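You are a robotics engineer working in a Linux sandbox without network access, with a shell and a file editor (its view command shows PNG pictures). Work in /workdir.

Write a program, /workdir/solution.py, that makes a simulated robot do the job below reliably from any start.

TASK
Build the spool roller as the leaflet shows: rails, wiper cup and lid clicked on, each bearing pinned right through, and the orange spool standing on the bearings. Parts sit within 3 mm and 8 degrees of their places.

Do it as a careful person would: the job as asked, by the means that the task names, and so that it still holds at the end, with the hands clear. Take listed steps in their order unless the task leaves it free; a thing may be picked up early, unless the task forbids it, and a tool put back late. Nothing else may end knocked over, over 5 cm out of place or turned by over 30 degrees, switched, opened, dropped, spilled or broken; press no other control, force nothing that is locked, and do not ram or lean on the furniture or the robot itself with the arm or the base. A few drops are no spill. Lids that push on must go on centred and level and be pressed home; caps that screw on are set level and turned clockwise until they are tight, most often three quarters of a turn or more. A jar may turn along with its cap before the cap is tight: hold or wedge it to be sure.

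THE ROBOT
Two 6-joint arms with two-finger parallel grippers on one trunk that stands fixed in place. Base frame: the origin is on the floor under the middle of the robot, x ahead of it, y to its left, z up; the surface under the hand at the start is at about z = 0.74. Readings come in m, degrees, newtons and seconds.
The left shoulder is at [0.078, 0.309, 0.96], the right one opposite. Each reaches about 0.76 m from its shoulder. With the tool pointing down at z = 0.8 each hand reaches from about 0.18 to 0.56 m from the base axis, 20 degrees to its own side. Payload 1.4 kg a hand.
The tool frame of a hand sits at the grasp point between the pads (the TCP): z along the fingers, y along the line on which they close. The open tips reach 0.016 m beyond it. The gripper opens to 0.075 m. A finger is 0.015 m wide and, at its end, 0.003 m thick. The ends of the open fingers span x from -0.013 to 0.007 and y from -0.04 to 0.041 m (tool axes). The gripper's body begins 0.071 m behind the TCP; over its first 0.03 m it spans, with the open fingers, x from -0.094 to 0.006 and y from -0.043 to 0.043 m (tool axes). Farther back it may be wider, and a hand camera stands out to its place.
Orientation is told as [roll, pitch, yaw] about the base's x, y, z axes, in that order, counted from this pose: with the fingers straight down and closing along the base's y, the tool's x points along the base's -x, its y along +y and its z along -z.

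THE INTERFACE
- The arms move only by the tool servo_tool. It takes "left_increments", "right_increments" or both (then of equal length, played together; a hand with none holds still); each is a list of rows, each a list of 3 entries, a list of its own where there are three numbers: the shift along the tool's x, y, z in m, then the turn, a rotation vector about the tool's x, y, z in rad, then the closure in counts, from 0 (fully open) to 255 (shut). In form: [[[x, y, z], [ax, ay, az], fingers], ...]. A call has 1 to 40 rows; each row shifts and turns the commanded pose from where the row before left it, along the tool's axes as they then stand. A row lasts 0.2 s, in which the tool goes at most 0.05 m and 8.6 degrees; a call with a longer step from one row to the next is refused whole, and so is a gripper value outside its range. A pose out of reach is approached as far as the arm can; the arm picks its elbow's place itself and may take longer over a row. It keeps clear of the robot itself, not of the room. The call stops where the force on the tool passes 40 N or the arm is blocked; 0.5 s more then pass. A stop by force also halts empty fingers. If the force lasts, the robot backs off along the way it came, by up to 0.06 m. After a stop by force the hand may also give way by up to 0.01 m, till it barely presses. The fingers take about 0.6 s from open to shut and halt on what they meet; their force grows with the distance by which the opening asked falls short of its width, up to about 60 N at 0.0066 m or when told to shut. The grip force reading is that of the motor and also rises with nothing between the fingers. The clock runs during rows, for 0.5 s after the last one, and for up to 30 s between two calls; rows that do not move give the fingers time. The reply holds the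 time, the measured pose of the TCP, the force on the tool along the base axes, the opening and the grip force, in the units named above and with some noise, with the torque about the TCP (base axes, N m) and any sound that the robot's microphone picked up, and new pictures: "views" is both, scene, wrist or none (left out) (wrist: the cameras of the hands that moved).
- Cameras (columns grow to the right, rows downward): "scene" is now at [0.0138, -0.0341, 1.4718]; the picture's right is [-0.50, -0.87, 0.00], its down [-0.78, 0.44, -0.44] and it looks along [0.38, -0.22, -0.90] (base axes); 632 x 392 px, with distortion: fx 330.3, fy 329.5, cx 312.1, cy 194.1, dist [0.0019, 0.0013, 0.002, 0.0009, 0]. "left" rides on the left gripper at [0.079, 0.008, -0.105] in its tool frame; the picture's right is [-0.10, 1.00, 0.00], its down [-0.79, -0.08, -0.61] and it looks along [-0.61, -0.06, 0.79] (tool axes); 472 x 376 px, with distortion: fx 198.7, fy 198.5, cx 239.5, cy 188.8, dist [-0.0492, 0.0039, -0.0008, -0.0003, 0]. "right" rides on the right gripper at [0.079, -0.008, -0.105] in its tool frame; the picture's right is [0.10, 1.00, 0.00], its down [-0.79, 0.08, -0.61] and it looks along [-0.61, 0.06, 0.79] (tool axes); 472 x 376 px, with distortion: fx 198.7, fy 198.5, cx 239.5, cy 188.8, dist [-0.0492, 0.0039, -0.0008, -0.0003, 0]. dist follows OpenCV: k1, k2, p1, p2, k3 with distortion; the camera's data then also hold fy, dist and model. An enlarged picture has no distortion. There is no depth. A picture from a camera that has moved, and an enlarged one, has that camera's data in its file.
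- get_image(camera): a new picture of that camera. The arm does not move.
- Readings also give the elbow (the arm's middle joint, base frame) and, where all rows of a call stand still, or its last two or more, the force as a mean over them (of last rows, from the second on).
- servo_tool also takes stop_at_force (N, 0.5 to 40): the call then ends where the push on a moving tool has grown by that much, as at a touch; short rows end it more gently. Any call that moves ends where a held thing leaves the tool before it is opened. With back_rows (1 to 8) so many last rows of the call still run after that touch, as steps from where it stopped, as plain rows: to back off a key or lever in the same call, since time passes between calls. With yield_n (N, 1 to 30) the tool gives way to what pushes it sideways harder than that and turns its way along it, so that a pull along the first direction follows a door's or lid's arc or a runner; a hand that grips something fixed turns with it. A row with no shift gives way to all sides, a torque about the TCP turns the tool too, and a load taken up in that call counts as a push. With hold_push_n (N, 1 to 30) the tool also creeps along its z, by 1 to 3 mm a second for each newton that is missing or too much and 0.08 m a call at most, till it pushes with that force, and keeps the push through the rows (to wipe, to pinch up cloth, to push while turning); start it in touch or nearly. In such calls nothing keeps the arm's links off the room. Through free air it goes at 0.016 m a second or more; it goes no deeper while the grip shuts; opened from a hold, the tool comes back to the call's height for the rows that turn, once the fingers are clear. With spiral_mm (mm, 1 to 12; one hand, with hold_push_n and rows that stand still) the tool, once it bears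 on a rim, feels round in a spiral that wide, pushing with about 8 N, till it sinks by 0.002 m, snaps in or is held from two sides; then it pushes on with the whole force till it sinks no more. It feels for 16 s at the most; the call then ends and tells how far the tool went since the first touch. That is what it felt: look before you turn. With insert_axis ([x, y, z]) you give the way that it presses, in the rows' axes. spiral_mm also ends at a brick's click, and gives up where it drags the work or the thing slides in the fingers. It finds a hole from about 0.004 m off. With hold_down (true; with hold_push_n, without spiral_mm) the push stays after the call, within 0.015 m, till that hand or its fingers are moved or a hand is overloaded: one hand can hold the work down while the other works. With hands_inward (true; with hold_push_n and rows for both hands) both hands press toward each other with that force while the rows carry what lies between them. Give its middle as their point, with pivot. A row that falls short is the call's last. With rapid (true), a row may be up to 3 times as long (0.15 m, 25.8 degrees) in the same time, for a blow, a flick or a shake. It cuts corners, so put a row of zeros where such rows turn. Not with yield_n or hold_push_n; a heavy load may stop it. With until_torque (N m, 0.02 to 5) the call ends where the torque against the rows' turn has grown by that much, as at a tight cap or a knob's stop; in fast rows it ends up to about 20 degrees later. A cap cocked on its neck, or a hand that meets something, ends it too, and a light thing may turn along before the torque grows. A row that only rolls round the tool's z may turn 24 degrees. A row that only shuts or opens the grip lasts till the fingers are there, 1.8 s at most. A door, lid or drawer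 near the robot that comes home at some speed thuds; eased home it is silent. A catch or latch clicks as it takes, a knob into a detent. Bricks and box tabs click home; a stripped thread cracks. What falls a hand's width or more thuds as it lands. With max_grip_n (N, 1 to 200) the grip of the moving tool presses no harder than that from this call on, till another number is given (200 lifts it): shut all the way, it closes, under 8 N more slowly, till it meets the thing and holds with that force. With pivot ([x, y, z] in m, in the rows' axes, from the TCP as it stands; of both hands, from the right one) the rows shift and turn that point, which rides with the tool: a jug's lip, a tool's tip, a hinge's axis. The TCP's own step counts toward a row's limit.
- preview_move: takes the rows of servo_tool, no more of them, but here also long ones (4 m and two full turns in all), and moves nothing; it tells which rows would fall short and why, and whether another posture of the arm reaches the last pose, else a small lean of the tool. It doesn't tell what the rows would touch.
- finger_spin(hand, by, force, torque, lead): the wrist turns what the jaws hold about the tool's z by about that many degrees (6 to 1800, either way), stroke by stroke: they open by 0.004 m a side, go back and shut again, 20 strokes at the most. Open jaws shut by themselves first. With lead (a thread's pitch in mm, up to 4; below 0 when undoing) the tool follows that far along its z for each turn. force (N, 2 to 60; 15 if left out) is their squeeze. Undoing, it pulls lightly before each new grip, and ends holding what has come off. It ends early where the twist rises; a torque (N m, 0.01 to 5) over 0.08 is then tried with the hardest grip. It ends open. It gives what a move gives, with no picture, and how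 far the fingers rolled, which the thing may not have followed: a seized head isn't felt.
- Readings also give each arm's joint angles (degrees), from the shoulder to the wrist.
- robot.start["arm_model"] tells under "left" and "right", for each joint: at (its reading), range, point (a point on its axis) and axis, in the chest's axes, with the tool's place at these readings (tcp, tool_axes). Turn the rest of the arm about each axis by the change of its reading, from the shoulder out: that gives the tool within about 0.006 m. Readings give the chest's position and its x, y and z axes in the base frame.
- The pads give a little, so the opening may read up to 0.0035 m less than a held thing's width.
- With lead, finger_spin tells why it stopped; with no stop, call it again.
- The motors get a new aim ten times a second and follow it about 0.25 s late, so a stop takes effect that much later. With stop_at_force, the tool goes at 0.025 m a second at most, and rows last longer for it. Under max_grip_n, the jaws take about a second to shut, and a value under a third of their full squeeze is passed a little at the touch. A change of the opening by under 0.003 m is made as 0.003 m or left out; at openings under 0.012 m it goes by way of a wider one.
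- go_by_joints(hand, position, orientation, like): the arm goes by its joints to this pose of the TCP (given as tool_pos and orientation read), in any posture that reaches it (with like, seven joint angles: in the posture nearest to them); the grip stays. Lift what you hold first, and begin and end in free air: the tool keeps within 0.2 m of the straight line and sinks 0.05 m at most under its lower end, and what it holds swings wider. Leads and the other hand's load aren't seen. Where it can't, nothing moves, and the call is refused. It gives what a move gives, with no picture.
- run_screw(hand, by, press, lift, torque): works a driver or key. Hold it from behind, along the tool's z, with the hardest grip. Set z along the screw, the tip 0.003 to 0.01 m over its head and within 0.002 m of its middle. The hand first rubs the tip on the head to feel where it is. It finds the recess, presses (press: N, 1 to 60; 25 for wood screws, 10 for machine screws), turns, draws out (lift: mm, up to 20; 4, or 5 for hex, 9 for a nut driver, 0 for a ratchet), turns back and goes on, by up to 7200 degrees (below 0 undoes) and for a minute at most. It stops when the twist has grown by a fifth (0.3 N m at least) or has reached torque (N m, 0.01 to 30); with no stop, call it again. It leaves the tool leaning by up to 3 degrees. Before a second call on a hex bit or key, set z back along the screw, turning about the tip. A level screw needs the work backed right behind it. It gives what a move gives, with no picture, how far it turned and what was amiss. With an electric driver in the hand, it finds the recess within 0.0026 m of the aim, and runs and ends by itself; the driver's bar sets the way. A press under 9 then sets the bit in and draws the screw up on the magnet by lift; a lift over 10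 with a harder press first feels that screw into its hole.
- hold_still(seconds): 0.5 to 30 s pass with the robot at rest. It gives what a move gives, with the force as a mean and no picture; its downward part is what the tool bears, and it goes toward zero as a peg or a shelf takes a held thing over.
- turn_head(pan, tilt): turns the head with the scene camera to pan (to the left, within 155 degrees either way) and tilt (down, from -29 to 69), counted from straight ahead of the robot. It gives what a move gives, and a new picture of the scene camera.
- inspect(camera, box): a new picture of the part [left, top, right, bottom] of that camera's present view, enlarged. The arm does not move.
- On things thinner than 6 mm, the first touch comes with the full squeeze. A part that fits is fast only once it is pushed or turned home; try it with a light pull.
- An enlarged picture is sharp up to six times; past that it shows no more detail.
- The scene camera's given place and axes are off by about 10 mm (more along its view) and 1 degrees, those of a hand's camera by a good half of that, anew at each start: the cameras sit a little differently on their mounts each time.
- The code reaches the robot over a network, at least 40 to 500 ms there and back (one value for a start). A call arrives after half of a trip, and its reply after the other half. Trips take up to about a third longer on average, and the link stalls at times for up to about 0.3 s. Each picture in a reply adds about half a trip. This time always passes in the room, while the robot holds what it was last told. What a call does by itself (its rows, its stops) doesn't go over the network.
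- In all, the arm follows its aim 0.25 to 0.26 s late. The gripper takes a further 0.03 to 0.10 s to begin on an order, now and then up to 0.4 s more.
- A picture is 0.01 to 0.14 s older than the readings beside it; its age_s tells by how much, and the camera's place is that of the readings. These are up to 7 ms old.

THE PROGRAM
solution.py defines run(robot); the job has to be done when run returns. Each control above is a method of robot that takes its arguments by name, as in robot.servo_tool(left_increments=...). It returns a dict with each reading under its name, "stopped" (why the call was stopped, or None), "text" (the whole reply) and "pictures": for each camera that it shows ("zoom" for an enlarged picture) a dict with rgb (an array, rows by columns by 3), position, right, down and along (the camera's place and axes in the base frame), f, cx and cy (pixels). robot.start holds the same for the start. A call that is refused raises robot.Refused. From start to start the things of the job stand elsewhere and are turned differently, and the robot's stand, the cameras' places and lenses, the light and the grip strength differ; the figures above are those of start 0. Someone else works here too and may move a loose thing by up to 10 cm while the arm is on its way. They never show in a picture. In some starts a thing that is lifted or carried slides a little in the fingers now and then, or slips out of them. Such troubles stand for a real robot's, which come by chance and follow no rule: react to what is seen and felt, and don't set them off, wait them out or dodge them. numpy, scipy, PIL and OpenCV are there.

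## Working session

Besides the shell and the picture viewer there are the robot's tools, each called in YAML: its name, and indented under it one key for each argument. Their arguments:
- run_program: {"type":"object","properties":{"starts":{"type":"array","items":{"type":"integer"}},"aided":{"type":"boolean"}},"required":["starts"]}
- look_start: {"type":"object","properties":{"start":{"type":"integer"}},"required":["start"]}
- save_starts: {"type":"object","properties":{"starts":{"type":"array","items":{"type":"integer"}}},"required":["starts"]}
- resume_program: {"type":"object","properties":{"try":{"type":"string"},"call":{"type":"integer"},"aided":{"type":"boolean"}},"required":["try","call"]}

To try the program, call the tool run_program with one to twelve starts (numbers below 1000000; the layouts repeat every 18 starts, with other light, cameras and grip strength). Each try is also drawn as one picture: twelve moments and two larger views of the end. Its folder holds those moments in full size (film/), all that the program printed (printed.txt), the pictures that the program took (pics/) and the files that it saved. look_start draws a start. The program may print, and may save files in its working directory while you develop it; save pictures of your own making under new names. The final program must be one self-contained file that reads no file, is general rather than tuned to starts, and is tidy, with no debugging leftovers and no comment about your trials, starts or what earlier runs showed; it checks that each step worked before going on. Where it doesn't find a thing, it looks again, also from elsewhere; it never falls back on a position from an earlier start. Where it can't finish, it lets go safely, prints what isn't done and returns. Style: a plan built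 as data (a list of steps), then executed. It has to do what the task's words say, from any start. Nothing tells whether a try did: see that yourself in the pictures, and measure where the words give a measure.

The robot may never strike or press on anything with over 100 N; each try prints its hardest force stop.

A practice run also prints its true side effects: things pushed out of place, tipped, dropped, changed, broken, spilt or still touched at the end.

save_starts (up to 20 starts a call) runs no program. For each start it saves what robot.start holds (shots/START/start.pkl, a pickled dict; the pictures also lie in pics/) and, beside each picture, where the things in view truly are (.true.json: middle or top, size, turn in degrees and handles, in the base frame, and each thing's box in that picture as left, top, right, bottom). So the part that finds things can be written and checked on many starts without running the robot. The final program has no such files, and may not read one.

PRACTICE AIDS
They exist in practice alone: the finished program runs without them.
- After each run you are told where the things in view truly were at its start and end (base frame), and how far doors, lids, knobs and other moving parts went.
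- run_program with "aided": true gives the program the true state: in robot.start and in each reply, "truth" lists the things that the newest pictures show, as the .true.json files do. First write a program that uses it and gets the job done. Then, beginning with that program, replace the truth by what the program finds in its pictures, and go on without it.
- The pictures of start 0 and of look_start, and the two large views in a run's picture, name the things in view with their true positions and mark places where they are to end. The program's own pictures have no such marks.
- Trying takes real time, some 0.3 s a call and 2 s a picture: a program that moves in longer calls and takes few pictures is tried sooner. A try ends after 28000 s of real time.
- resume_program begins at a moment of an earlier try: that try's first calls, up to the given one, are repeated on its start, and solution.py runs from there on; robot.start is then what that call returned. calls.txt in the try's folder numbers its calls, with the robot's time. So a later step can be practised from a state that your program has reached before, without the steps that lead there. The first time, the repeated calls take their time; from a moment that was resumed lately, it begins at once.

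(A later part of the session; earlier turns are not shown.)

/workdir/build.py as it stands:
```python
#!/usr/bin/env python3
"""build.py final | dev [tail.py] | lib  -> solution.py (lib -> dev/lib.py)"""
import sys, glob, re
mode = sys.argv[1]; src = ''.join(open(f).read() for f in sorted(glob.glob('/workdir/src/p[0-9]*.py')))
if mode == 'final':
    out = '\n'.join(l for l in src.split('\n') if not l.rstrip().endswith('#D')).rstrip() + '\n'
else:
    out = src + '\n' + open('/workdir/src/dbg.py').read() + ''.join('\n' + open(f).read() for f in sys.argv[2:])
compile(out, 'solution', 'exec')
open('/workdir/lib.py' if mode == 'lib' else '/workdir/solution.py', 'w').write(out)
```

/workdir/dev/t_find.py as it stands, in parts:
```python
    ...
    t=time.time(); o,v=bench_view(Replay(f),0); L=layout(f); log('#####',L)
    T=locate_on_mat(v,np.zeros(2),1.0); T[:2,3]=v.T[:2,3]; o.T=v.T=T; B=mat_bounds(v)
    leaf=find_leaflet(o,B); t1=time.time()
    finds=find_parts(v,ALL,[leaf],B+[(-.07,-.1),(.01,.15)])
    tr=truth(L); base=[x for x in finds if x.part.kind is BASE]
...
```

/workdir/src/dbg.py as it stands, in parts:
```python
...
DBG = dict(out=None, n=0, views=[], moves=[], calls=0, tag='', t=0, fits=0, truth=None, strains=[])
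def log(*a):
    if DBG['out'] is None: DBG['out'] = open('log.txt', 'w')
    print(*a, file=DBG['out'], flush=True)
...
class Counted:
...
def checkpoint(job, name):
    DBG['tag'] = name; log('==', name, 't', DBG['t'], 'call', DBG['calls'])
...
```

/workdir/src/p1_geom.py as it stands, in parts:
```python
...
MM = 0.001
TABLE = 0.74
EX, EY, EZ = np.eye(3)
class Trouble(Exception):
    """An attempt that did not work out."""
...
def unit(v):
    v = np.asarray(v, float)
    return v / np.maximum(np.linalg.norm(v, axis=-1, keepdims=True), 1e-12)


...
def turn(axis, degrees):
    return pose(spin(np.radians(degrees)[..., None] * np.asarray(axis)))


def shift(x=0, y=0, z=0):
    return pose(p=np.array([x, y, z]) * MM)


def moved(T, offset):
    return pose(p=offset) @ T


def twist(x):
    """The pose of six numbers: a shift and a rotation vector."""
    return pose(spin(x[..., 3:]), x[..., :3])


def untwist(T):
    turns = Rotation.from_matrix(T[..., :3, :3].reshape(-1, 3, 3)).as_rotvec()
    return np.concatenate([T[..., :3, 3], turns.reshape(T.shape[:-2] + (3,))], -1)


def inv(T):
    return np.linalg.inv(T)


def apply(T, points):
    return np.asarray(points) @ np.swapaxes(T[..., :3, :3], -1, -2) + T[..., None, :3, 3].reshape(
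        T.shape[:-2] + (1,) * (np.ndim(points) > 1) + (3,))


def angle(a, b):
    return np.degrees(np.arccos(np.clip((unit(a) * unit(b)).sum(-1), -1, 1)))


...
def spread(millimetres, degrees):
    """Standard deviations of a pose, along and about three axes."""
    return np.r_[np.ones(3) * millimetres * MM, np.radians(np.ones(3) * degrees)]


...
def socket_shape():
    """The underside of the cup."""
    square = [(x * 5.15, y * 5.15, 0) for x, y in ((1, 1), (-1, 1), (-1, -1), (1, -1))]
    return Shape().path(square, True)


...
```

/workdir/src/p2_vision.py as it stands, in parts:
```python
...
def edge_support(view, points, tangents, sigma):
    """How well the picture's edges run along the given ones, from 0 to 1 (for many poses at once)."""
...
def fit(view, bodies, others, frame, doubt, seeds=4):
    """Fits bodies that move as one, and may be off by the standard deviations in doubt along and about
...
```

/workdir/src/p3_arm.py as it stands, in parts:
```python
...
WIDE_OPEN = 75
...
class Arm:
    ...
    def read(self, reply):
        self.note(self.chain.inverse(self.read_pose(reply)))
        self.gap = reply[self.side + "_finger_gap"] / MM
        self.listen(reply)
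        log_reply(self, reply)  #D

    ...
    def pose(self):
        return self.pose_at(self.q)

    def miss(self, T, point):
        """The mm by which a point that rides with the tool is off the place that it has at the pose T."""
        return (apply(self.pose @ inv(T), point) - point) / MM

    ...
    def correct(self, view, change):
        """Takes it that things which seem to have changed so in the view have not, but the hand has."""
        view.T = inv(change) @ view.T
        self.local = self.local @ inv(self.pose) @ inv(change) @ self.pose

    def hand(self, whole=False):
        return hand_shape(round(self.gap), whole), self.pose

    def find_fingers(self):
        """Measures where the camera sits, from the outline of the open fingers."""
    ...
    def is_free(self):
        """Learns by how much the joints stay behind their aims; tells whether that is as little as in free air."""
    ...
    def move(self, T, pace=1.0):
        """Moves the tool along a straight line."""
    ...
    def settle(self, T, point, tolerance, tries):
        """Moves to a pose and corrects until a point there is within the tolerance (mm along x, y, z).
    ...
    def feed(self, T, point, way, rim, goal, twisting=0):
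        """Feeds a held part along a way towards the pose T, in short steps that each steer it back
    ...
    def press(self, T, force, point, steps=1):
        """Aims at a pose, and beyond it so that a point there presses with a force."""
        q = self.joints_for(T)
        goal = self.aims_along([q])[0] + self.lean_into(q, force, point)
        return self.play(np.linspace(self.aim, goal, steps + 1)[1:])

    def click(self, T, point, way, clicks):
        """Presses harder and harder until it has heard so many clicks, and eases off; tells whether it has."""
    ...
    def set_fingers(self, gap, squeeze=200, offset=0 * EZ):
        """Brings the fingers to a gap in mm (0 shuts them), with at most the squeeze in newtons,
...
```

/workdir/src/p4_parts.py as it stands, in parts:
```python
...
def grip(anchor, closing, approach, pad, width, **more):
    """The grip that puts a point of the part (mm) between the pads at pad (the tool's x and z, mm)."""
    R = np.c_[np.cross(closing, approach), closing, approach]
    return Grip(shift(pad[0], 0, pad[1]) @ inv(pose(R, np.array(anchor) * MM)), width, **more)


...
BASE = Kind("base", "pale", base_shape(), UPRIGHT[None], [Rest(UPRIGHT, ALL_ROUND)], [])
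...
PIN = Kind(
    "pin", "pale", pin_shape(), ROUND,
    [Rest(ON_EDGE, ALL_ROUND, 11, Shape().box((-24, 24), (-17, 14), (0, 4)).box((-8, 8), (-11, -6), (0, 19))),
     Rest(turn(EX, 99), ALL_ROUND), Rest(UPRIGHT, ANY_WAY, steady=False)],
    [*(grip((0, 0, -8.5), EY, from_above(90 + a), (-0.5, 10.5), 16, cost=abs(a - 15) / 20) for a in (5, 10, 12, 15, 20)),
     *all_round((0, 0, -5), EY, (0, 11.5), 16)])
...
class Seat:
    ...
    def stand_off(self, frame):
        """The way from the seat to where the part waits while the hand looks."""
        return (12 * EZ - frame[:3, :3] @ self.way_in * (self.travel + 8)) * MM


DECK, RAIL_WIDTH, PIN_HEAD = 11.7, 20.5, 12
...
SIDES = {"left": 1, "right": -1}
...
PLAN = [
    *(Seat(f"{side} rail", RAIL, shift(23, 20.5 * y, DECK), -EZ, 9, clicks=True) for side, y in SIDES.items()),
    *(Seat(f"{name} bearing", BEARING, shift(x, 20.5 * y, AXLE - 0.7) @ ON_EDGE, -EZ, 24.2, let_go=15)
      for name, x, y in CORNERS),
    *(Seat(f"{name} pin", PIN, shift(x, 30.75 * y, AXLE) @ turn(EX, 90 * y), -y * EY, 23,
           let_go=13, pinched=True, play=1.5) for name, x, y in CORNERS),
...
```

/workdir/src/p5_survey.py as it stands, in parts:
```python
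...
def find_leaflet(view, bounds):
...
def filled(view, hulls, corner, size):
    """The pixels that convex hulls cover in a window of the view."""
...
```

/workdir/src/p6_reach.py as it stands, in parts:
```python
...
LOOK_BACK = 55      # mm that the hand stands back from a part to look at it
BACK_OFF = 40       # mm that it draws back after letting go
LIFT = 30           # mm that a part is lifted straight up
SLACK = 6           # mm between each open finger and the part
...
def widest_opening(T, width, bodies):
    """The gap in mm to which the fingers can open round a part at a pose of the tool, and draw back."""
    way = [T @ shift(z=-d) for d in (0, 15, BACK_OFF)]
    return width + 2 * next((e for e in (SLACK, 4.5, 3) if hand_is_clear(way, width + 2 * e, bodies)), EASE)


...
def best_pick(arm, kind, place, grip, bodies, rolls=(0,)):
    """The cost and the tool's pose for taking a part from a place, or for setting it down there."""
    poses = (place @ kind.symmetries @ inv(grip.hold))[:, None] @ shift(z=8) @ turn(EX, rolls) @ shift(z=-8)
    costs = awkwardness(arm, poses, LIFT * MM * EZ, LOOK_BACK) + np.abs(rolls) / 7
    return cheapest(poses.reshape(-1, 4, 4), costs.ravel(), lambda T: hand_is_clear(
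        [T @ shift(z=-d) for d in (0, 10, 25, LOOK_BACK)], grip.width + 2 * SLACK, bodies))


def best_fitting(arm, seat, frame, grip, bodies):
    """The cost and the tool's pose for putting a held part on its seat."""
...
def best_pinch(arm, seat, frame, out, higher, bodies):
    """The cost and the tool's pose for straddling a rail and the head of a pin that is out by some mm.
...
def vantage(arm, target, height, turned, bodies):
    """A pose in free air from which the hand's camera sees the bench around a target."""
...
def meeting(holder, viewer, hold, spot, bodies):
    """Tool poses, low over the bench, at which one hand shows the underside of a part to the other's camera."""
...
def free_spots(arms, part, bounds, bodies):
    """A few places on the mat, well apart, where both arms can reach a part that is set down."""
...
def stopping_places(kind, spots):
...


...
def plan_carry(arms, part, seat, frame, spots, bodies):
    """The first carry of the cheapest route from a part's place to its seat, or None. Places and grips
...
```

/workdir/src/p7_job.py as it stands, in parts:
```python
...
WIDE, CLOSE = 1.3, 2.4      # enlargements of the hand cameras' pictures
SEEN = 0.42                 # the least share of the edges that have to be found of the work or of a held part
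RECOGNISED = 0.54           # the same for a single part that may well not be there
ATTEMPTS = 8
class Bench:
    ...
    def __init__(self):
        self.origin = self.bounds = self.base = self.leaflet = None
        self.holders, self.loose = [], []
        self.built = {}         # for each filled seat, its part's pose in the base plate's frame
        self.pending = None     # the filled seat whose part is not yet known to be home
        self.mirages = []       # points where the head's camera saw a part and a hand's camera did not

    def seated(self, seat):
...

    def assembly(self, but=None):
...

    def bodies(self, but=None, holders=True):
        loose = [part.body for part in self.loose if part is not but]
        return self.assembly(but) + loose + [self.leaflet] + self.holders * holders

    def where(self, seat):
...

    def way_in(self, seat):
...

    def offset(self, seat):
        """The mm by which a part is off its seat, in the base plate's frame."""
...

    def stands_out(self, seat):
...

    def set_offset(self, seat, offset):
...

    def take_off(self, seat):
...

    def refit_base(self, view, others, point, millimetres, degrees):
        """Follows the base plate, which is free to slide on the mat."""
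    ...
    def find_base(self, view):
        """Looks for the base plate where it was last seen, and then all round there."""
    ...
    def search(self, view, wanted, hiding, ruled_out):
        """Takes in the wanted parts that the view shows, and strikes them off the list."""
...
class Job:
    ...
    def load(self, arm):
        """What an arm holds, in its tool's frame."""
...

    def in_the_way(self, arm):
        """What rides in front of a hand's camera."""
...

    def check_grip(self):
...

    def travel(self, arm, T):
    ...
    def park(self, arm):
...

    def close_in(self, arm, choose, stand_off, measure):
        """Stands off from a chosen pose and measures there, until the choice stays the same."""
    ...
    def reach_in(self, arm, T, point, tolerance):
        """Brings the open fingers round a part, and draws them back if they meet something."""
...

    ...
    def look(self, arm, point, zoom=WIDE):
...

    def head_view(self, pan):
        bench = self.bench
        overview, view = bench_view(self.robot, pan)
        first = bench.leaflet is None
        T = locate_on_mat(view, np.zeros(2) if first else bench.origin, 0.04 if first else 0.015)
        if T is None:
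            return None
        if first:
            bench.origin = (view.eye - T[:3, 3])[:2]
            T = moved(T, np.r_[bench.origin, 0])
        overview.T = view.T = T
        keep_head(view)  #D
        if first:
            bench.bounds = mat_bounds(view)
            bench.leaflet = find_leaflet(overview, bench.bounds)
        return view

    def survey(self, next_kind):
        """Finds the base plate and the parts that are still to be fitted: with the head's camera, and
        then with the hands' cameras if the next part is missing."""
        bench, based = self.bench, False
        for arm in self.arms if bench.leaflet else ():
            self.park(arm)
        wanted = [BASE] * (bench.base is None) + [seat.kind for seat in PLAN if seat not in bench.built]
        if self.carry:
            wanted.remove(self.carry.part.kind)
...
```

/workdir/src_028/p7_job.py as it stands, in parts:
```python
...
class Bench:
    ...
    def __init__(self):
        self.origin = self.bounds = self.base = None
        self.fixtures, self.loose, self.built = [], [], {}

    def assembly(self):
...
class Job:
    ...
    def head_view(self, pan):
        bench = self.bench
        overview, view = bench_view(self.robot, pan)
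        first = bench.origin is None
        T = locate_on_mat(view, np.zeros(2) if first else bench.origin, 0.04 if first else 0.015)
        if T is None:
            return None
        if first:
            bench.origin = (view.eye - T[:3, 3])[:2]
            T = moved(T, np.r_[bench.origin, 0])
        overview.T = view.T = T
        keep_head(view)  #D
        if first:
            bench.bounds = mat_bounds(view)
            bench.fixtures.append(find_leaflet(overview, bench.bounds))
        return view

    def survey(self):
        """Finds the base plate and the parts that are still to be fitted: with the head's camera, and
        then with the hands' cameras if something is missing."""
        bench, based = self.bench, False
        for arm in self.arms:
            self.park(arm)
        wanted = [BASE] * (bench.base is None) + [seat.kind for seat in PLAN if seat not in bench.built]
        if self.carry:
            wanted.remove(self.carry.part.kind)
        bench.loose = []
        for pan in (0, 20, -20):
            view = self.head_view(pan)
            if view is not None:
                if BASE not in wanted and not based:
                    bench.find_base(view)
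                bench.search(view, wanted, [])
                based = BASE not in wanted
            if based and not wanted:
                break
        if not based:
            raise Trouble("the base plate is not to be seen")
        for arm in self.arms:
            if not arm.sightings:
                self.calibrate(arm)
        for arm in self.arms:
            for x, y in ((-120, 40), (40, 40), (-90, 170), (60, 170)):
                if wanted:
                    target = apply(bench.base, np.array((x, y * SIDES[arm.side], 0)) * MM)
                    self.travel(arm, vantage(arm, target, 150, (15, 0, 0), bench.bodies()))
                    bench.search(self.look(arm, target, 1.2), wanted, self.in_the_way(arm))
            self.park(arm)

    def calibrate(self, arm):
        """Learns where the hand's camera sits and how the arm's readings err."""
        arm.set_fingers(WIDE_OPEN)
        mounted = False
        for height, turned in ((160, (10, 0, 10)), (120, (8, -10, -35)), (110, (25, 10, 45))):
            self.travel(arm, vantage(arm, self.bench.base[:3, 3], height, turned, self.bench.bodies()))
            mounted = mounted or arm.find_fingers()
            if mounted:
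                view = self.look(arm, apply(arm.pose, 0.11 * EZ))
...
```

```bash
cd /workdir && python3 - <<'EOF'
p='src/p7_job.py'; s=open(p).read()
s=s.replace('''        self.origin = self.bounds = self.base = self.leaflet = None
        self.holders, self.loose = [], []
''','''        self.origin = self.bounds = self.base = None
        self.fixtures, self.holders, self.loose = [], [], []
''')
s=s.replace("loose + [self.leaflet] + self.holders * holders","loose + self.fixtures + self.holders * holders")
s=s.replace("first = bench.leaflet is None","first = not bench.fixtures")
s=s.replace("bench.leaflet = find_leaflet(overview, bench.bounds)","bench.fixtures.append(find_leaflet(overview, bench.bounds))")
s=s[:s.index("    def survey(self, next_kind):")]
s+='''    def survey(self):
        """Finds the base plate and the parts that are still to be fitted: with the head's camera, and
        then with the hands' cameras if something is missing."""
        bench, based = self.bench, False
        for arm in self.arms:
            self.park(arm)
        wanted = [BASE] * (bench.base is None) + [seat.kind for seat in PLAN if seat not in bench.built]
        if self.carry:
            wanted.remove(self.carry.part.kind)
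        bench.loose = []
        for pan in (0, 20, -20):
            view = self.head_view(pan)
            if view is not None and (based or bench.base is None or bench.find_base(view)):
                bench.search(view, wanted, [], bench.mirages)
                based = bench.base is not None
            if based and not wanted:
                break
        if not based:
            raise Trouble("the base plate is not to be seen")
        for arm in self.arms:
            if not arm.sightings:
                self.calibrate(arm)
        for arm in self.arms:
            for x, y in ((-120, 40), (40, 40), (-90, 170), (60, 170)):
                if wanted:
                    target = apply(bench.base, np.array((x, y * SIDES[arm.side], 0)) * MM)
                    self.travel(arm, vantage(arm, target, 150, (15, 0, 0), bench.bodies()))
                    bench.search(self.look(arm, target, 1.2), wanted, self.in_the_way(arm), [])
            self.park(arm)

    def calibrate(self, arm):
        """Learns where the hand's camera sits and how the arm's readings err."""
        arm.set_fingers(WIDE_OPEN)
        mounted = False
        for height, turned in ((160, (10, 0, 10)), (120, (8, -10, -35)), (110, (25, 10, 45))):
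            self.travel(arm, vantage(arm, self.bench.base[:3, 3], height, turned, self.bench.bodies()))
            mounted = mounted or arm.find_fingers()
            if mounted:
                view = self.look(arm, apply(arm.pose, 0.11 * EZ))
                fit(view, self.bench.assembly(), [arm.hand()], self.bench.base, spread((3, 3, 0.01), (0.01, 0.01, 1)))  #D
        self.park(arm)
        if not arm.sightings:
            raise Trouble(f"the {arm.side} hand's camera cannot read the mat")

    def look_at_work(self, arm, point, zoom=WIDE):
        view = self.look(arm, point, zoom)
        if self.load(arm):
            self.check_load(view)
        if not self.bench.refit_base(view, self.in_the_way(arm), point, 3, 2):
            raise Trouble("the work is not where it was")
        return view

    def measure_load(self, view):
        """Measures how far the held part has sunk and swung between the pads; tells whether that worked."""
        carry, arm, kind = self.carry, self.carry.arm, self.carry.part.kind
        if kind.mirrors:
            return True
        down = unit(-arm.pose[2, :3] * (1, 0, 1))
        pads = shift(z=8) @ pose(np.c_[np.cross(EY, down), EY, down])
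        frame = arm.pose @ pads
        found = fit(view, self.in_the_way(arm)[1:], [arm.hand()], frame,
                    spread((1.5, 0.3, 6), (0.4, 3, 1.5 if kind is PIN else 0.4)))
        if found.match > SEEN:
            slide = untwist(inv(frame) @ found.change @ frame) * (1, 0, 1, 0, 1, kind is PIN)
            carry.grip = replace(carry.grip, hold=pads @ twist(slide) @ inv(pads) @ carry.grip.hold)
        return found.match > SEEN

    def check_load(self, view):
        if not self.measure_load(view):
            raise Trouble(f"the {self.carry.part.kind.name} sits badly in the fingers")

    def find_socket(self):
        """Shows the underside of the held part to the other hand, and notes how its socket is turned."""
        carry, holder, viewer = self.carry, self.carry.arm, self.other(self.carry.arm)
        spot = np.array((max(self.bench.bounds[0, 0] + 0.08, 0.34), 0, TABLE))
        shown, looking = meeting(holder, viewer, carry.grip.hold, spot, self.bench.bodies())
        viewer.set_fingers(WIDE_OPEN)
        self.travel(holder, shown)
        self.travel(viewer, looking)
        held = holder.pose @ carry.grip.hold
        view = viewer.look(held[:3, 3], 4.5)
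        self.park(viewer)
        seen = fit(view, self.in_the_way(holder)[1:], [holder.hand()], held, spread((5, 5, 7), (1, 1, 0.01))).change @ held
        socket, poses = socket_shape(), seen @ turn(EZ, range(0, 90, 2))
        tangents = socket.tangents @ np.swapaxes(poses[:, :3, :3], 1, 2)
        support = edge_support(view, apply(poses, socket.points), tangents, 3)
        seen = poses[support.argmax()]
        found = fit(view, [(socket, seen)], [], seen, spread((0.4, 0.4, 0.01), (0.01, 0.01, 4)))
        if found.match < SEEN:
            raise Trouble("the socket is not to be seen")
        R = (inv(held) @ found.change @ seen)[:2, :2]
        key = np.degrees(np.arctan2(R[1, 0] - R[0, 1], R[0, 0] + R[1, 1]))
        log("  key %.1f" % key, "support %.2f" % support.max())  #D
        carry.grip = replace(carry.grip, hold=carry.grip.hold @ turn(EZ, (key + 45) % 90 - 45))

    def measure_seat(self, arm, seat):
        """Measures how far a part is off its seat; tells whether the picture shows it there at all."""
        bench = self.bench
        middle = apply(bench.seated(seat)[1], seat.kind.centre)
        distance = np.linalg.norm((arm.pose @ arm.mount)[:3, 3] - middle)
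        view = self.look_at_work(arm, middle, max(WIDE, distance / (0.135 if seat.kind.size > 0.1 else 0.1)))
        body = bench.seated(seat)
        found = fit(view, [body], bench.assembly(seat) + [arm.hand()], pose(bench.base[:3, :3], middle),
                    spread(1.5 + 3 * np.abs(seat.way_in), 2))
        if found.match > RECOGNISED:
            bench.set_offset(seat, (inv(bench.base) @ found.change @ body[1] - seat.pose)[:3, 3] / MM)
        log("  seated?", seat.name, "match %.2f" % found.match, bench.offset(seat))  #D
        return found.match > RECOGNISED

    def check_seat(self, arm, seat):
        """Measures a part on its seat from where the hand is, or else from elsewhere."""
        target = self.bench.where(seat)
        if np.linalg.norm(arm.pose[:3, 3] - target) < 0.12 and self.measure_seat(arm, seat):
            return
        for turned in ((15, 0, 0), (20, 0, 50), (20, 0, -40)):
            self.travel(arm, vantage(arm, target, 110, turned, self.bench.bodies()))
            if self.measure_seat(arm, seat):
                return
        self.bench.take_off(seat)
        raise Trouble(f"the {seat.kind.name} is not on its seat")

    # ---- taking and leaving

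    def plan(self, seat):
        """The next carry towards a seat: straight there if that is easy, or else by way of a stop."""
        bench, best = self.bench, None
        parts = [part for part in bench.loose if part.kind is seat.kind]
        for stopping in (False, True):
            for part in parts if best is None or best.cost > 7 else ():
                bodies = bench.bodies(part)
                spots = free_spots(self.arms, part, bench.bounds, bodies) if stopping else []
                carry = plan_carry(self.arms, part, seat, bench.base, spots, bodies)
                if carry and (best is None or carry.cost < best.cost):
                    best = carry
        if best is None:
            raise Trouble(f"no {seat.kind.name} " + ("can be reached" if parts else "is to be seen"))
        log("  plan", best.arm.side, "cost %.1f" % best.cost, best.part.middle / MM, "stop", None if best.stop is None else best.stop[:3, 3] / MM)  #D
        return best

    def pick(self, carry):
        arm, part, g, kind = carry.arm, carry.part, carry.grip, carry.part.kind
        others = self.bench.bodies(part)

        def measure():
            view = self.look(arm, part.middle, WIDE if kind.size > 0.1 else 1.8)
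            near = [body for body in others if np.linalg.norm(body[1][:3, 3] - part.middle) < 0.13]
            found = fit(view, [part.body], near + [arm.hand()], pose(p=part.middle), spread((3, 3, 0.4), (0.4, 0.4, 4)))
            log("  pick look", kind.name, "match %.2f" % found.match, (apply(found.change, part.middle) - part.middle) / MM)  #D
            if found.match < RECOGNISED:
                self.bench.mirages.append(part.middle)
                raise Trouble(f"the {kind.name} is not where it was")
            part.pose = found.change @ part.pose

        self.park(self.other(arm))
        arm.set_fingers(g.width + 2 * SLACK)
        T = self.close_in(arm, lambda: best_pick(arm, kind, part.pose, g, others, kind.rolls),
                          lambda T: T @ shift(z=-LOOK_BACK), measure)
        self.reach_in(arm, T, T[:3, 3], 1.0)
        hold = moved(g.hold, apply(inv(arm.pose), T[:3, 3]) * (1, 0, 1))
        arm.set_fingers(0, kind.squeeze)
        log("  gripped gap %.1f" % arm.gap, "tilt %.0f" % angle(T[:3, 2], -EZ))  #D
        if not -3 - 5 * (kind.squeeze < 30) < arm.gap - g.width < 1.5:
            self.let_go(arm, max(g.width, arm.gap), part)
            raise Trouble(f"the fingers did not get the {kind.name}")
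        self.bench.loose.remove(part)
        self.carry, carry.grip = carry, replace(g, hold=hold)
        arm.move(moved(arm.pose, LIFT * MM * EZ))
        self.check_grip()

    def let_go(self, arm, width, thing):
        """Opens the fingers round a loose part or a seat's part, and draws the hand back."""
        self.carry = None
        arm.set_fingers(widest_opening(arm.pose, width, self.bench.bodies(thing)), arm.squeeze)
        arm.is_free()
        arm.move(arm.pose @ shift(z=-BACK_OFF), 0.5)

    def set_down(self):
        """Leaves the held part at its carry's stop, or else at the handiest free spot."""
        carry, arm, part, kind = self.carry, self.carry.arm, self.carry.part, self.carry.part.kind
        bodies, stop = self.bench.bodies(), carry.stop
        if stop is None or best_pick(arm, kind, stop, carry.grip, bodies)[1] is None:
            stop = min(stopping_places(kind, free_spots([arm], part, self.bench.bounds, bodies)),
                       key=lambda place: best_pick(arm, kind, place, carry.grip, bodies)[0])
        middle = apply(stop, kind.centre)
        self.park(self.other(arm))
        T = self.close_in(arm, lambda: best_pick(arm, kind, stop, carry.grip, bodies),
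                          lambda T: moved(T, LIFT * MM * EZ), lambda: self.measure_load(self.look(arm, middle)))
        arm.settle(moved(T, 5 * MM * EZ), middle, 2, 2)
        arm.press(T, -1.2 * EZ, middle, 3)
        self.check_grip()
        part.pose = moved(T @ carry.grip.hold, arm.miss(T, middle) * (MM, MM, 0))
        log("  set down", kind.name, arm.miss(T, middle))  #D
        self.bench.loose.append(part)
        self.let_go(arm, carry.grip.width, part)

    # ---- fitting

    def line_up(self, seat):
        """Brings the held part to the mouth of its seat; gives the tool's pose for the part being home."""
        bench, carry, arm = self.bench, self.carry, self.carry.arm
        T = self.close_in(arm, lambda: best_fitting(arm, seat, bench.base, carry.grip, bench.bodies()),
                          lambda T: moved(T, seat.stand_off(bench.base)),
                          lambda: self.look_at_work(arm, bench.where(seat)))
        place, point = T @ carry.grip.hold, bench.where(seat)
        arm.settle(moved(T, -bench.way_in(seat) * (seat.travel + 4) * MM), point, 1.5, 2)
        self.check_grip()
        view = arm.look(point, 1.5 if seat.kind.size > 0.1 else CLOSE)
        self.check_load(view)
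        found = fit(view, bench.assembly(), self.in_the_way(arm), pose(p=point), spread((1, 1, 0.8), (0.2, 0.2, 0.3)))
        if found.match < SEEN:
            raise Trouble("the work is not where it was")
        arm.correct(view, found.change)
        return place @ inv(carry.grip.hold)

    def insert(self, seat, T):
        """Feeds the held part in, and presses it until it snaps if it has to; tells whether it got there."""
        arm, point, way = self.carry.arm, self.bench.where(seat), self.bench.way_in(seat)
        goal, clicks = 3 if seat.clicks else seat.let_go + 1.2, arm.clicks + 1
        left = arm.feed(T, point, way, seat.travel - seat.lead, goal, 4 * seat.keyed)
        self.check_grip()
        done = left < goal + 2
        if done and seat.clicks:
            done = arm.click(T, point, way, clicks) or -arm.miss(T, point) @ way < seat.play
        log("  insert", seat.name, done, "left %.1f" % left, "clicks", arm.clicks)  #D
        if not done:
            arm.move(moved(T, -way * (seat.travel + 8) * MM), 0.5)
        return done

    def fit_on(self, seat):
        carry, arm, bench = self.carry, self.carry.arm, self.bench
        self.park(self.other(arm))
        if seat.keyed:
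            self.find_socket()
        for _ in range(3):
            T = self.line_up(seat)
            if self.insert(seat, T):
                break
        else:
            raise Trouble(f"the {seat.kind.name} does not go in")
        bench.built[seat], bench.pending, self.fitter = inv(bench.base) @ T @ carry.grip.hold, seat, arm
        if seat.pinched:
            bench.set_offset(seat, seat.way_in * (arm.miss(T, bench.where(seat)) @ bench.way_in(seat)))
        self.let_go(arm, carry.grip.width, seat)

    def pinch(self, arm, seat, attempt):
        """Drives a started pin home between the fingertips, so that nothing pushes the rail over."""
        bench, home, squeeze = self.bench, RAIL_WIDTH + PIN_HEAD, 12 if attempt < 2 else 18
        arm.set_fingers(home + bench.stands_out(seat) + 10, squeeze)
        T = self.close_in(
            arm, lambda: best_pinch(arm, seat, bench.base, bench.stands_out(seat), 1.2 * attempt, bench.bodies(seat)),
            lambda T: T @ shift(z=-18), lambda: self.measure_seat(arm, seat))
        out = bench.stands_out(seat)
        if arm.gap < home + out + 7:
            arm.set_fingers(home + out + 10, squeeze)
        self.reach_in(arm, T, bench.where(seat), (2, 2, 0.9))
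        steps = int(out / 4) + 1
        for k in range(steps + 1):
            arm.set_fingers(home + out * (1 - k / steps) - 1, squeeze, bench.way_in(seat) * (k > 0) * out / steps / 2 * MM)
            log("   pinch gap %.1f" % arm.gap, arm.miss(T, bench.where(seat)))  #D
        arm.set_fingers(0, squeeze)
        log("  pinched", seat.name, "gap %.1f" % arm.gap, "clicks", arm.clicks)  #D
        bench.set_offset(seat, -seat.way_in * max(arm.gap - home, 0))
        self.let_go(arm, max(arm.gap, home), seat)

    def press_again(self, seat):
        """Takes hold of a part where it sits on the work, if a hand can, and presses it until it snaps."""
        bench, point, others = self.bench, self.bench.where(seat), self.bench.bodies(seat)
        options = [(*best_fitting(arm, seat, bench.base, g, others), arm, g)
                   for arm in self.arms for g in seat.kind.grips if g.for_fitting]
        _, T, arm, g = min(options, key=lambda option: option[0])
        log("  press again", seat.name, T is not None)  #D
        if T is None:
            return
        self.park(self.other(arm))
        arm.set_fingers(widest_opening(T, g.width, others))
        T = self.close_in(arm, lambda: best_fitting(arm, seat, bench.base, g, bench.bodies(seat)),
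                          lambda T: T @ shift(z=-BACK_OFF), lambda: self.look_at_work(arm, point))
        self.reach_in(arm, T, point, 1.0)
        arm.set_fingers(0, seat.kind.squeeze)
        arm.click(T, point, bench.way_in(seat), arm.clicks + 1)
        self.let_go(arm, g.width, seat)

    def secure(self, seat):
        """Drives the part that was left on a seat further until a picture shows it home, and presses on
        again what was not heard to snap in, or was heard to pop off. Tells whether the seat is done."""
        bench = self.bench
        for attempt in range(4):
            if seat.pinched:
                self.pinch(self.fitter, seat, attempt)
            elif attempt:
                self.press_again(seat)
            self.check_seat(self.fitter, seat)
            if np.linalg.norm(bench.offset(seat)) < seat.play:
                break
            if not (seat.pinched or seat.clicks):
                bench.loose.append(bench.take_off(seat))
                return False
        else:
            raise Trouble(f"the {seat.kind.name} does not go home")
        bench.set_offset(seat, 0 * EZ)
        clicked = [other for other in bench.built if other.clicks]
        for other in sorted(clicked, key=lambda other: np.linalg.norm(bench.where(other) - bench.where(seat)))[:2]:
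            if sum(arm.clicks for arm in self.arms) < seat.clicks:
                self.press_again(other)
        if sum(arm.clicks for arm in self.arms) < seat.clicks:
            print(f"{seat.name}: a part there may not be clicked on")
            log("TROUBLE unclicked", seat.name)  #D
        bench.pending = None
        return True

    # ---- the steps

    def advance(self, seat):
        """Takes the next action towards filling a seat; tells whether it is filled."""
        if seat in self.bench.built:
            return self.secure(seat)
        if self.carry is None:
            self.pick(self.plan(seat))
        elif self.carry.stop is not None or self.carry.mishaps > 1:
            self.set_down()
        else:
            self.fit_on(seat)
        return False

    def do(self, seat):
        """Carries out one step of the plan, looking about afresh after each mishap."""
        for arm in self.arms:
            arm.clicks = 0
        for attempt in range(ATTEMPTS):
            checkpoint(self, seat.name)  #D
            try:
                if attempt or self.bench.base is None:
                    self.survey()
                if any(self.advance(seat) for _ in range(10)):
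                    return True
            except (Trouble, self.robot.Refused) as trouble:
                print(f"{seat.name}: {trouble}")
                log("TROUBLE", seat.name, trouble)  #D
                if self.carry:
                    self.carry.mishaps += 1
        return False

    def finish(self):
        """Leaves nothing in the fingers, and the hands clear of the bench."""
        for action in ([self.set_down] if self.carry else []) + [lambda arm=arm: self.park(arm) for arm in self.arms]:
            try:
                action()
            except (Trouble, self.robot.Refused) as trouble:
                print(f"while clearing up: {trouble}")


def run(robot):
    robot = Counted(robot)  #D
    job = Job(robot)
    steps = list(PLAN)
    while steps and job.do(steps[0]):
        steps.pop(0)
    job.finish()
    print("Not done: " + ", ".join(seat.name for seat in steps) if steps else "The spool roller is built.")
    log("END", len(steps), "left; t", DBG["t"], "calls", DBG["calls"], "cpu %.0f" % time.process_time(), "strains", np.percentile(DBG["strains"], (50, 90, 99, 100)))  #D
'''
open(p,'w').write(s)
EOF
sed -i 's/finds=find_parts(v,ALL,\[leaf\],B+\[(-.07,-.1),(.01,.15)\])/finds=find_parts(v,ALL,[leaf],B+[(-.025,-.1),(.03,.15)],[])/; s/T=locate_on_mat(v,np.zeros(2),1.0)/T=locate_on_mat(v,np.zeros(2),0.04)/' dev/t_find.py
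python3 build.py lib && cat dev/t_misc.py | head -50; cd /workdir && (time python3 dev/t_plan.py 0 1 2 3 4 5 6 7 8 > /tmp/pl1.txt 2>&1 &  python3 dev/t_plan.py 9 10 11 12 13 14 15 16 17 > /tmp/pl2.txt 2>&1; wait); cat /tmp/pl1.txt /tmp/pl2.txt
```

```text
import sys; sys.path.insert(0,'/workdir/dev')
from t_plan import *
for L in (0,1,2,4,5,8,9,11,12):
    arms,parts,fixed,base,bounds=world(L); bodies=[p.body for p in parts]+fixed; out=[]
    for arm in arms:
        for height, turned in ((160, (10, 0, 10)), (120, (8, -10, -35)), (110, (25, 10, 45))):
            T=vantage(arm,base[:3,3],height,turned,bodies); out.append('%.0f'%arm.chain.room(arm.joints_for(T)))
        for x, y in ((-120, 40), (40, 40), (-90, 170), (60, 170)):
            T=vantage(arm,apply(base,np.array((x,y*SIDES[arm.side],0))*MM),150,(15,0,0),bodies); out.append('%.0f/%.0f'%(arm.chain.room(arm.joints_for(T)),(T[2,3]-TABLE)/MM))
    left=[p.body for p in parts if p.kind in (SPOOL,LID,PLUG)]+fixed
    out.append('pinch')
    for seat in PLAN[6:10]:
        c,T=best_pinch(arms[int(seat.side<0)],seat,base,13,left+[(s.kind.shape,base@s.pose) for s in PLAN[:10] if s is not seat]); out.append('%.1f'%c+('' if T is None else '/%.0f'%angle(T[:3,2],-EZ)))
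    built=[(s.kind.shape,base@s.pose) for s in PLAN[:10]]; out.append('meet')
    for h in (0,1):
        for g in (CUP.grips[0],CUP.grips[4]):
            try:
                a,b=meeting(arms[h],arms[1-h],g.hold,np.array((max(bounds[0,0]+.08,.34),0,TABLE)),left+built); cam=b@arms[1-h].mount; cup=a@g.hold
                d=cam[:3,3]-cup[:3,3]; out.append('h%.0f d%.0f ob%.0f off%.0f gap%.0f'%((cup[2,3]-TABLE)/MM,np.linalg.norm(d)/MM,angle(d,-cup[:3,2]),angle(-d,cam[:3,2]),clearance(apply(b,hand_shape(75,True).skin),[(hand_shape(30,True),a),(CUP.shape,cup)])/MM))
            except Trouble as e: out.append('none')
    print(L,' '.join(out))
import lib
d=pickle.load(open('/workdir/runs/023_start14/v/011.pkl','rb')); v=View(d['picture']); v.T=d['T']
held=pose(p=(0.38,0.1,1.0))@turn(EZ,-90)@turn(EY,-80)@FINGERS_DOWN; hand=(hand_shape(29),held); held=held@CUP.grips[0].hold
f=fit(v,[(CUP.shape,held)],[hand],held,spread((5,5,7),(1,1,.01))); print(f.match,untwist(inv(held)@f.change@held)/spread(1,1)); seen=f.change@held
socket, poses = socket_shape(), seen @ turn(EZ, range(0, 90, 2))
support = edge_support(v, apply(poses, socket.points), socket.tangents @ np.swapaxes(poses[:, :3, :3], 1, 2), 3); print(support)
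seen=poses[support.argmax()]; f2=fit(v,[(socket,seen)],[],seen,spread((.4,.4,.01),(.01,.01,2))); print(f2.match,f2.count,untwist(inv(seen)@f2.change@seen)/spread(1,1))
cv2.imwrite('/tmp/m.png',cv2.resize(overlay(v,[(socket,f2.change@seen)],[],overlay(v,[(CUP.shape,f.change@held)],[hand]),(255,0,255)),None,fx=2,fy=2))
0 6s ra:R0(5,5) ra:R1(9,5) be:R1(5,15) be:R0(10,5) be:R1(25,10) be:L3(25,35) pi:L1(15,25) pi:L1(12,13) pi:L4(15,6)>R1(3,13) pi:L4(16,6)>R1(3,12) cu:R0(0,0) pl:R0(0,0) li:R0(0,0) sp:R1(10,15)
1 6s ra:R0(10,10) ra:R3(26,25) be:L1(0,30) be:L1(0,15) be:L2(10,40) be:L1(20,25) pi:L1(10,18) pi:L1(10,11) pi:L4(12,3)>R1(6,16) pi:L4(16,6)>R1(6,15) cu:R0(0,0) pl:R0(0,0) li:R0(0,0) sp:R1(10,20)
2 5s ra:R1(20,20) ra:R2(17,15) be:R2(15,30) be:L1(5,25) be:R3(40,25) be:L3(30,35) pi:L2(12,28) pi:L1(10,14) pi:L4(16,6)>R1(6,18) pi:L4(16,3)>R1(6,16) cu:R0(0,0) pl:L3(35,35) li:R0(5,5) sp:R1(10,25)
3 4s ra:R1(20,20) ra:R1(20,20) be:R2(15,30) be:L1(5,25) be:L3(15,50) be:L3(30,35) pi:L2(12,28) pi:L1(10,14) pi:L4(16,6)>R1(6,18) pi:L4(18,6)>R1(3,13) cu:R0(5,5) pl:R0(5,5) li:R0(5,5) sp:R1(10,25)
4 5s ra:R3(35,35) ra:R3(26,25) be:L1(0,30) be:L0(5,10) be:L2(10,35) be:L1(25,15) pi:L2(10,18) pi:L1(10,11) pi:L5(16,8)>R1(3,28) pi:L4(13,3)>R1(6,16) cu:L0(5,5) pl:L0(5,5) li:L0(5,5) sp:R2(15,35)
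5 36s ra:R0(0,0) ra:R6(20,15)>R0(0,0) be:L0(0,5) be:L0(0,0) be:L0(0,10) be:L0(5,0) pi:L1(10,10) pi:L1(10,10) pi:L4(12,3)>R1(6,15) pi:L4(12,3)>R1(6,15) cu:L4(15,15)[13s]>L0(0,0) pl:L0(0,0) li:R4(15,15)>R0(0,0) sp:R0(5,10)
6 5s ra:R0(5,5) ra:R0(5,5) be:R1(5,15) be:R0(10,5) be:R1(25,10) be:L3(25,35) pi:L1(15,25) pi:L1(12,13) pi:L4(15,6)>R1(3,13) pi:L4(16,6)>R1(3,12) cu:R0(0,0) pl:R1(25,25) li:R0(0,0) sp:R1(10,15)
7 4s ra:L1(20,20) ra:R2(25,25) be:L1(0,30) be:L0(5,10) be:L2(10,35) be:L1(25,15) pi:L2(10,18) pi:L1(10,11) pi:L5(13,3)>R1(3,28) pi:L4(13,3)>R1(8,16) cu:L0(5,5) pl:L0(5,5) li:L0(5,5) sp:R2(15,35)
8 7s ra:R0(5,5) ra:L2(25,25) be:L0(0,15) be:L0(0,5) be:L1(0,20) be:L0(10,5) pi:L1(10,11) pi:L1(10,10) pi:L4(12,3)>R1(6,16) pi:L4(12,3)>R1(6,15) cu:R0(0,0) pl:L0(0,0) li:R0(0,0) sp:R1(5,15)
9 6s ra:L1(10,10) ra:R2(17,15) be:L0(0,10) be:L0(0,0) be:L0(0,15) be:L0(5,5) pi:L1(10,11) pi:L1(10,10) pi:L4(15,8)>R1(6,16) pi:L4(15,8)>R1(6,15) cu:L0(0,0) pl:L0(0,0) li:L0(5,5) sp:R1(5,20)
10 7s ra:R3(24,20) ra:R18(45,45)>R9(0,0)>R5(45,45) be:R2(15,30) be:L1(5,25) be:R3(40,25) be:L3(30,35) pi:L2(12,28) pi:L1(10,14) pi:L4(16,6)>R1(6,18) pi:L4(18,6)>R1(3,13) cu:R0(5,5) pl:R0(5,5) li:R0(5,5) sp:R1(10,25)
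11 15s ra:R0(0,0) ra:L2(5,5) be:R0(0,5) be:L0(0,5) be:R0(5,5) be:L0(5,5) pi:L1(10,11) pi:L1(10,10) pi:L4(12,3)>R1(6,15) pi:L4(12,3)>R1(6,15) cu:L0(0,0) pl:L0(5,5) li:R4(15,15)[8s]>R0(0,0) sp:R0(5,10)
12 4s ra:R1(15,15) ra:R0(10,10) be:L1(0,25) be:L0(0,10) be:L1(5,30) be:L1(15,15) pi:L1(10,14) pi:L1(10,10) pi:L4(12,3)>R1(6,16) pi:L4(13,3)>R1(6,15) cu:R0(0,0) pl:L0(5,5) li:R0(5,5) sp:R1(10,20)
13 5s ra:L1(20,20) ra:R2(25,25) be:L1(0,30) be:L0(5,10) be:L2(10,35) be:L1(25,15) pi:L2(10,18) pi:L1(10,11) pi:L5(16,6)>R1(3,28) pi:L4(16,6)>R1(6,16) cu:L0(5,5) pl:L0(5,5) li:R1(15,15) sp:R2(15,35)
14 4s ra:L1(10,10) ra:R0(10,10) be:L0(0,10) be:L0(0,0) be:L0(0,15) be:L0(5,5) pi:L1(10,11) pi:L1(10,10) pi:L4(12,3)>R1(6,16) pi:L4(12,3)>R1(6,15) cu:L0(0,0) pl:L0(0,0) li:L0(5,5) sp:R1(5,20)
15 4s ra:R1(15,15) ra:R0(10,10) be:L1(0,25) be:L0(0,10) be:L1(5,30) be:L1(15,15) pi:L1(10,14) pi:L1(10,10) pi:L4(12,3)>R1(6,16) pi:L4(13,3)>R1(6,15) cu:L0(0,0) pl:R0(5,5) li:R0(5,5) sp:R1(10,20)
16 4s ra:L0(5,5) ra:R0(10,10) be:L0(0,10) be:L0(0,0) be:L0(0,15) be:L0(5,5) pi:L1(10,11) pi:L1(10,10) pi:L4(12,3)>R1(6,16) pi:L4(12,3)>R1(6,15) cu:L0(0,0) pl:L0(0,0) li:L0(5,5) sp:R1(5,20)
17 5s ra:R1(15,15) ra:R1(12,10) be:L1(0,25) be:L0(0,10) be:L1(5,30) be:L1(15,15) pi:L1(10,14) pi:L1(10,10) pi:L4(12,3)>R1(6,16) pi:L4(13,3)>R1(6,15) cu:L0(0,0) pl:R3(35,35) li:R0(5,5) sp:R1(10,20)
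real	1m19.758s
user	1m18.599s
sys	0m0.240s
```

```bash
cd /workdir && cat > dev/lint.py <<'EOF'
import ast, sys, builtins, symtable, re
p=sys.argv[1] if len(sys.argv)>1 else '/workdir/solution.py'; src=open(p).read(); tree=ast.parse(src)
top=symtable.symtable(src,p,'exec'); defined={s.get_name() for s in top.get_symbols() if s.is_assigned() or s.is_imported() or s.is_namespace()}
used=set()
def walk(t):
    for s in t.get_symbols():
        if s.is_referenced() and (s.is_global() or t is top):
            used.add(s.get_name())
            if s.get_name() not in defined and not hasattr(builtins,s.get_name()): print('undefined',s.get_name(),'in',t.get_name())
        if t.get_type()=='function' and s.is_local() and not s.is_referenced() and not s.get_name().startswith(('_','.')) and not any(s.get_name() in [x.get_name() for x in c.get_symbols() if x.is_free()] for c in t.get_children()) and s.get_name()!='self': print('unused local',s.get_name(),'in',t.get_name())
    for c in t.get_children(): walk(c)
walk(top); print('unused globals',sorted(defined-used-{'run'}))
stored=set(); loaded={}
for n in ast.walk(tree):
    if isinstance(n,ast.Attribute):
        if isinstance(n.ctx,ast.Store): stored.add(n.attr)
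        elif isinstance(n.value,ast.Name) and n.value.id in ('self','arm','bench','carry','seat','kind','part','view','g','holder','viewer','found','rest') or isinstance(n.value,ast.Attribute) and n.value.attr in ('bench','carry','kind','part','grip','chain','arm'): loaded[n.attr]=n.lineno
    if isinstance(n,ast.ClassDef):
        for b in n.body:
            if isinstance(b,ast.FunctionDef): stored.add(b.name)
            if isinstance(b,ast.AnnAssign): stored.add(b.target.id)
print('unknown attrs',{a:l for a,l in loaded.items() if a not in stored})
allattr={n.attr for n in ast.walk(tree) if isinstance(n,ast.Attribute) and isinstance(n.ctx,ast.Load)}
print('unused attrs',sorted(a for a in stored-allattr if not a.startswith('__')))
print('long lines',[i+1 for i,l in enumerate(src.split('\n')) if len(l)>120])
EOF
python3 build.py final && python3 dev/lint.py && wc solution.py && python3 build.py dev && python3 -c "import solution"
```

```text
unused local origin in lathe
unused local gap in on_both_fingers
unused local corners in on_both_fingers
unused local side in on_both_fingers
unused local joints in learn
unused local poses in learn
unused local anchor in all_round
unused local closing in all_round
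unused local pad in all_round
unused local width in all_round
unused local view in find_leaflet
unused local nearest in colour_masks
unused local lit_above in stamp
unused local breadth in find_parts
unused local T in widest_opening
unused local T in lambda
unused local kind in stopping_places
unused local turned in plan_carry
unused local view in calibrate
unused globals ['KINDS']
unknown attrs {'append': 464}
unused attrs []
long lines [995, 1690, 1858]
 1952 11897 94890 solution.py
```

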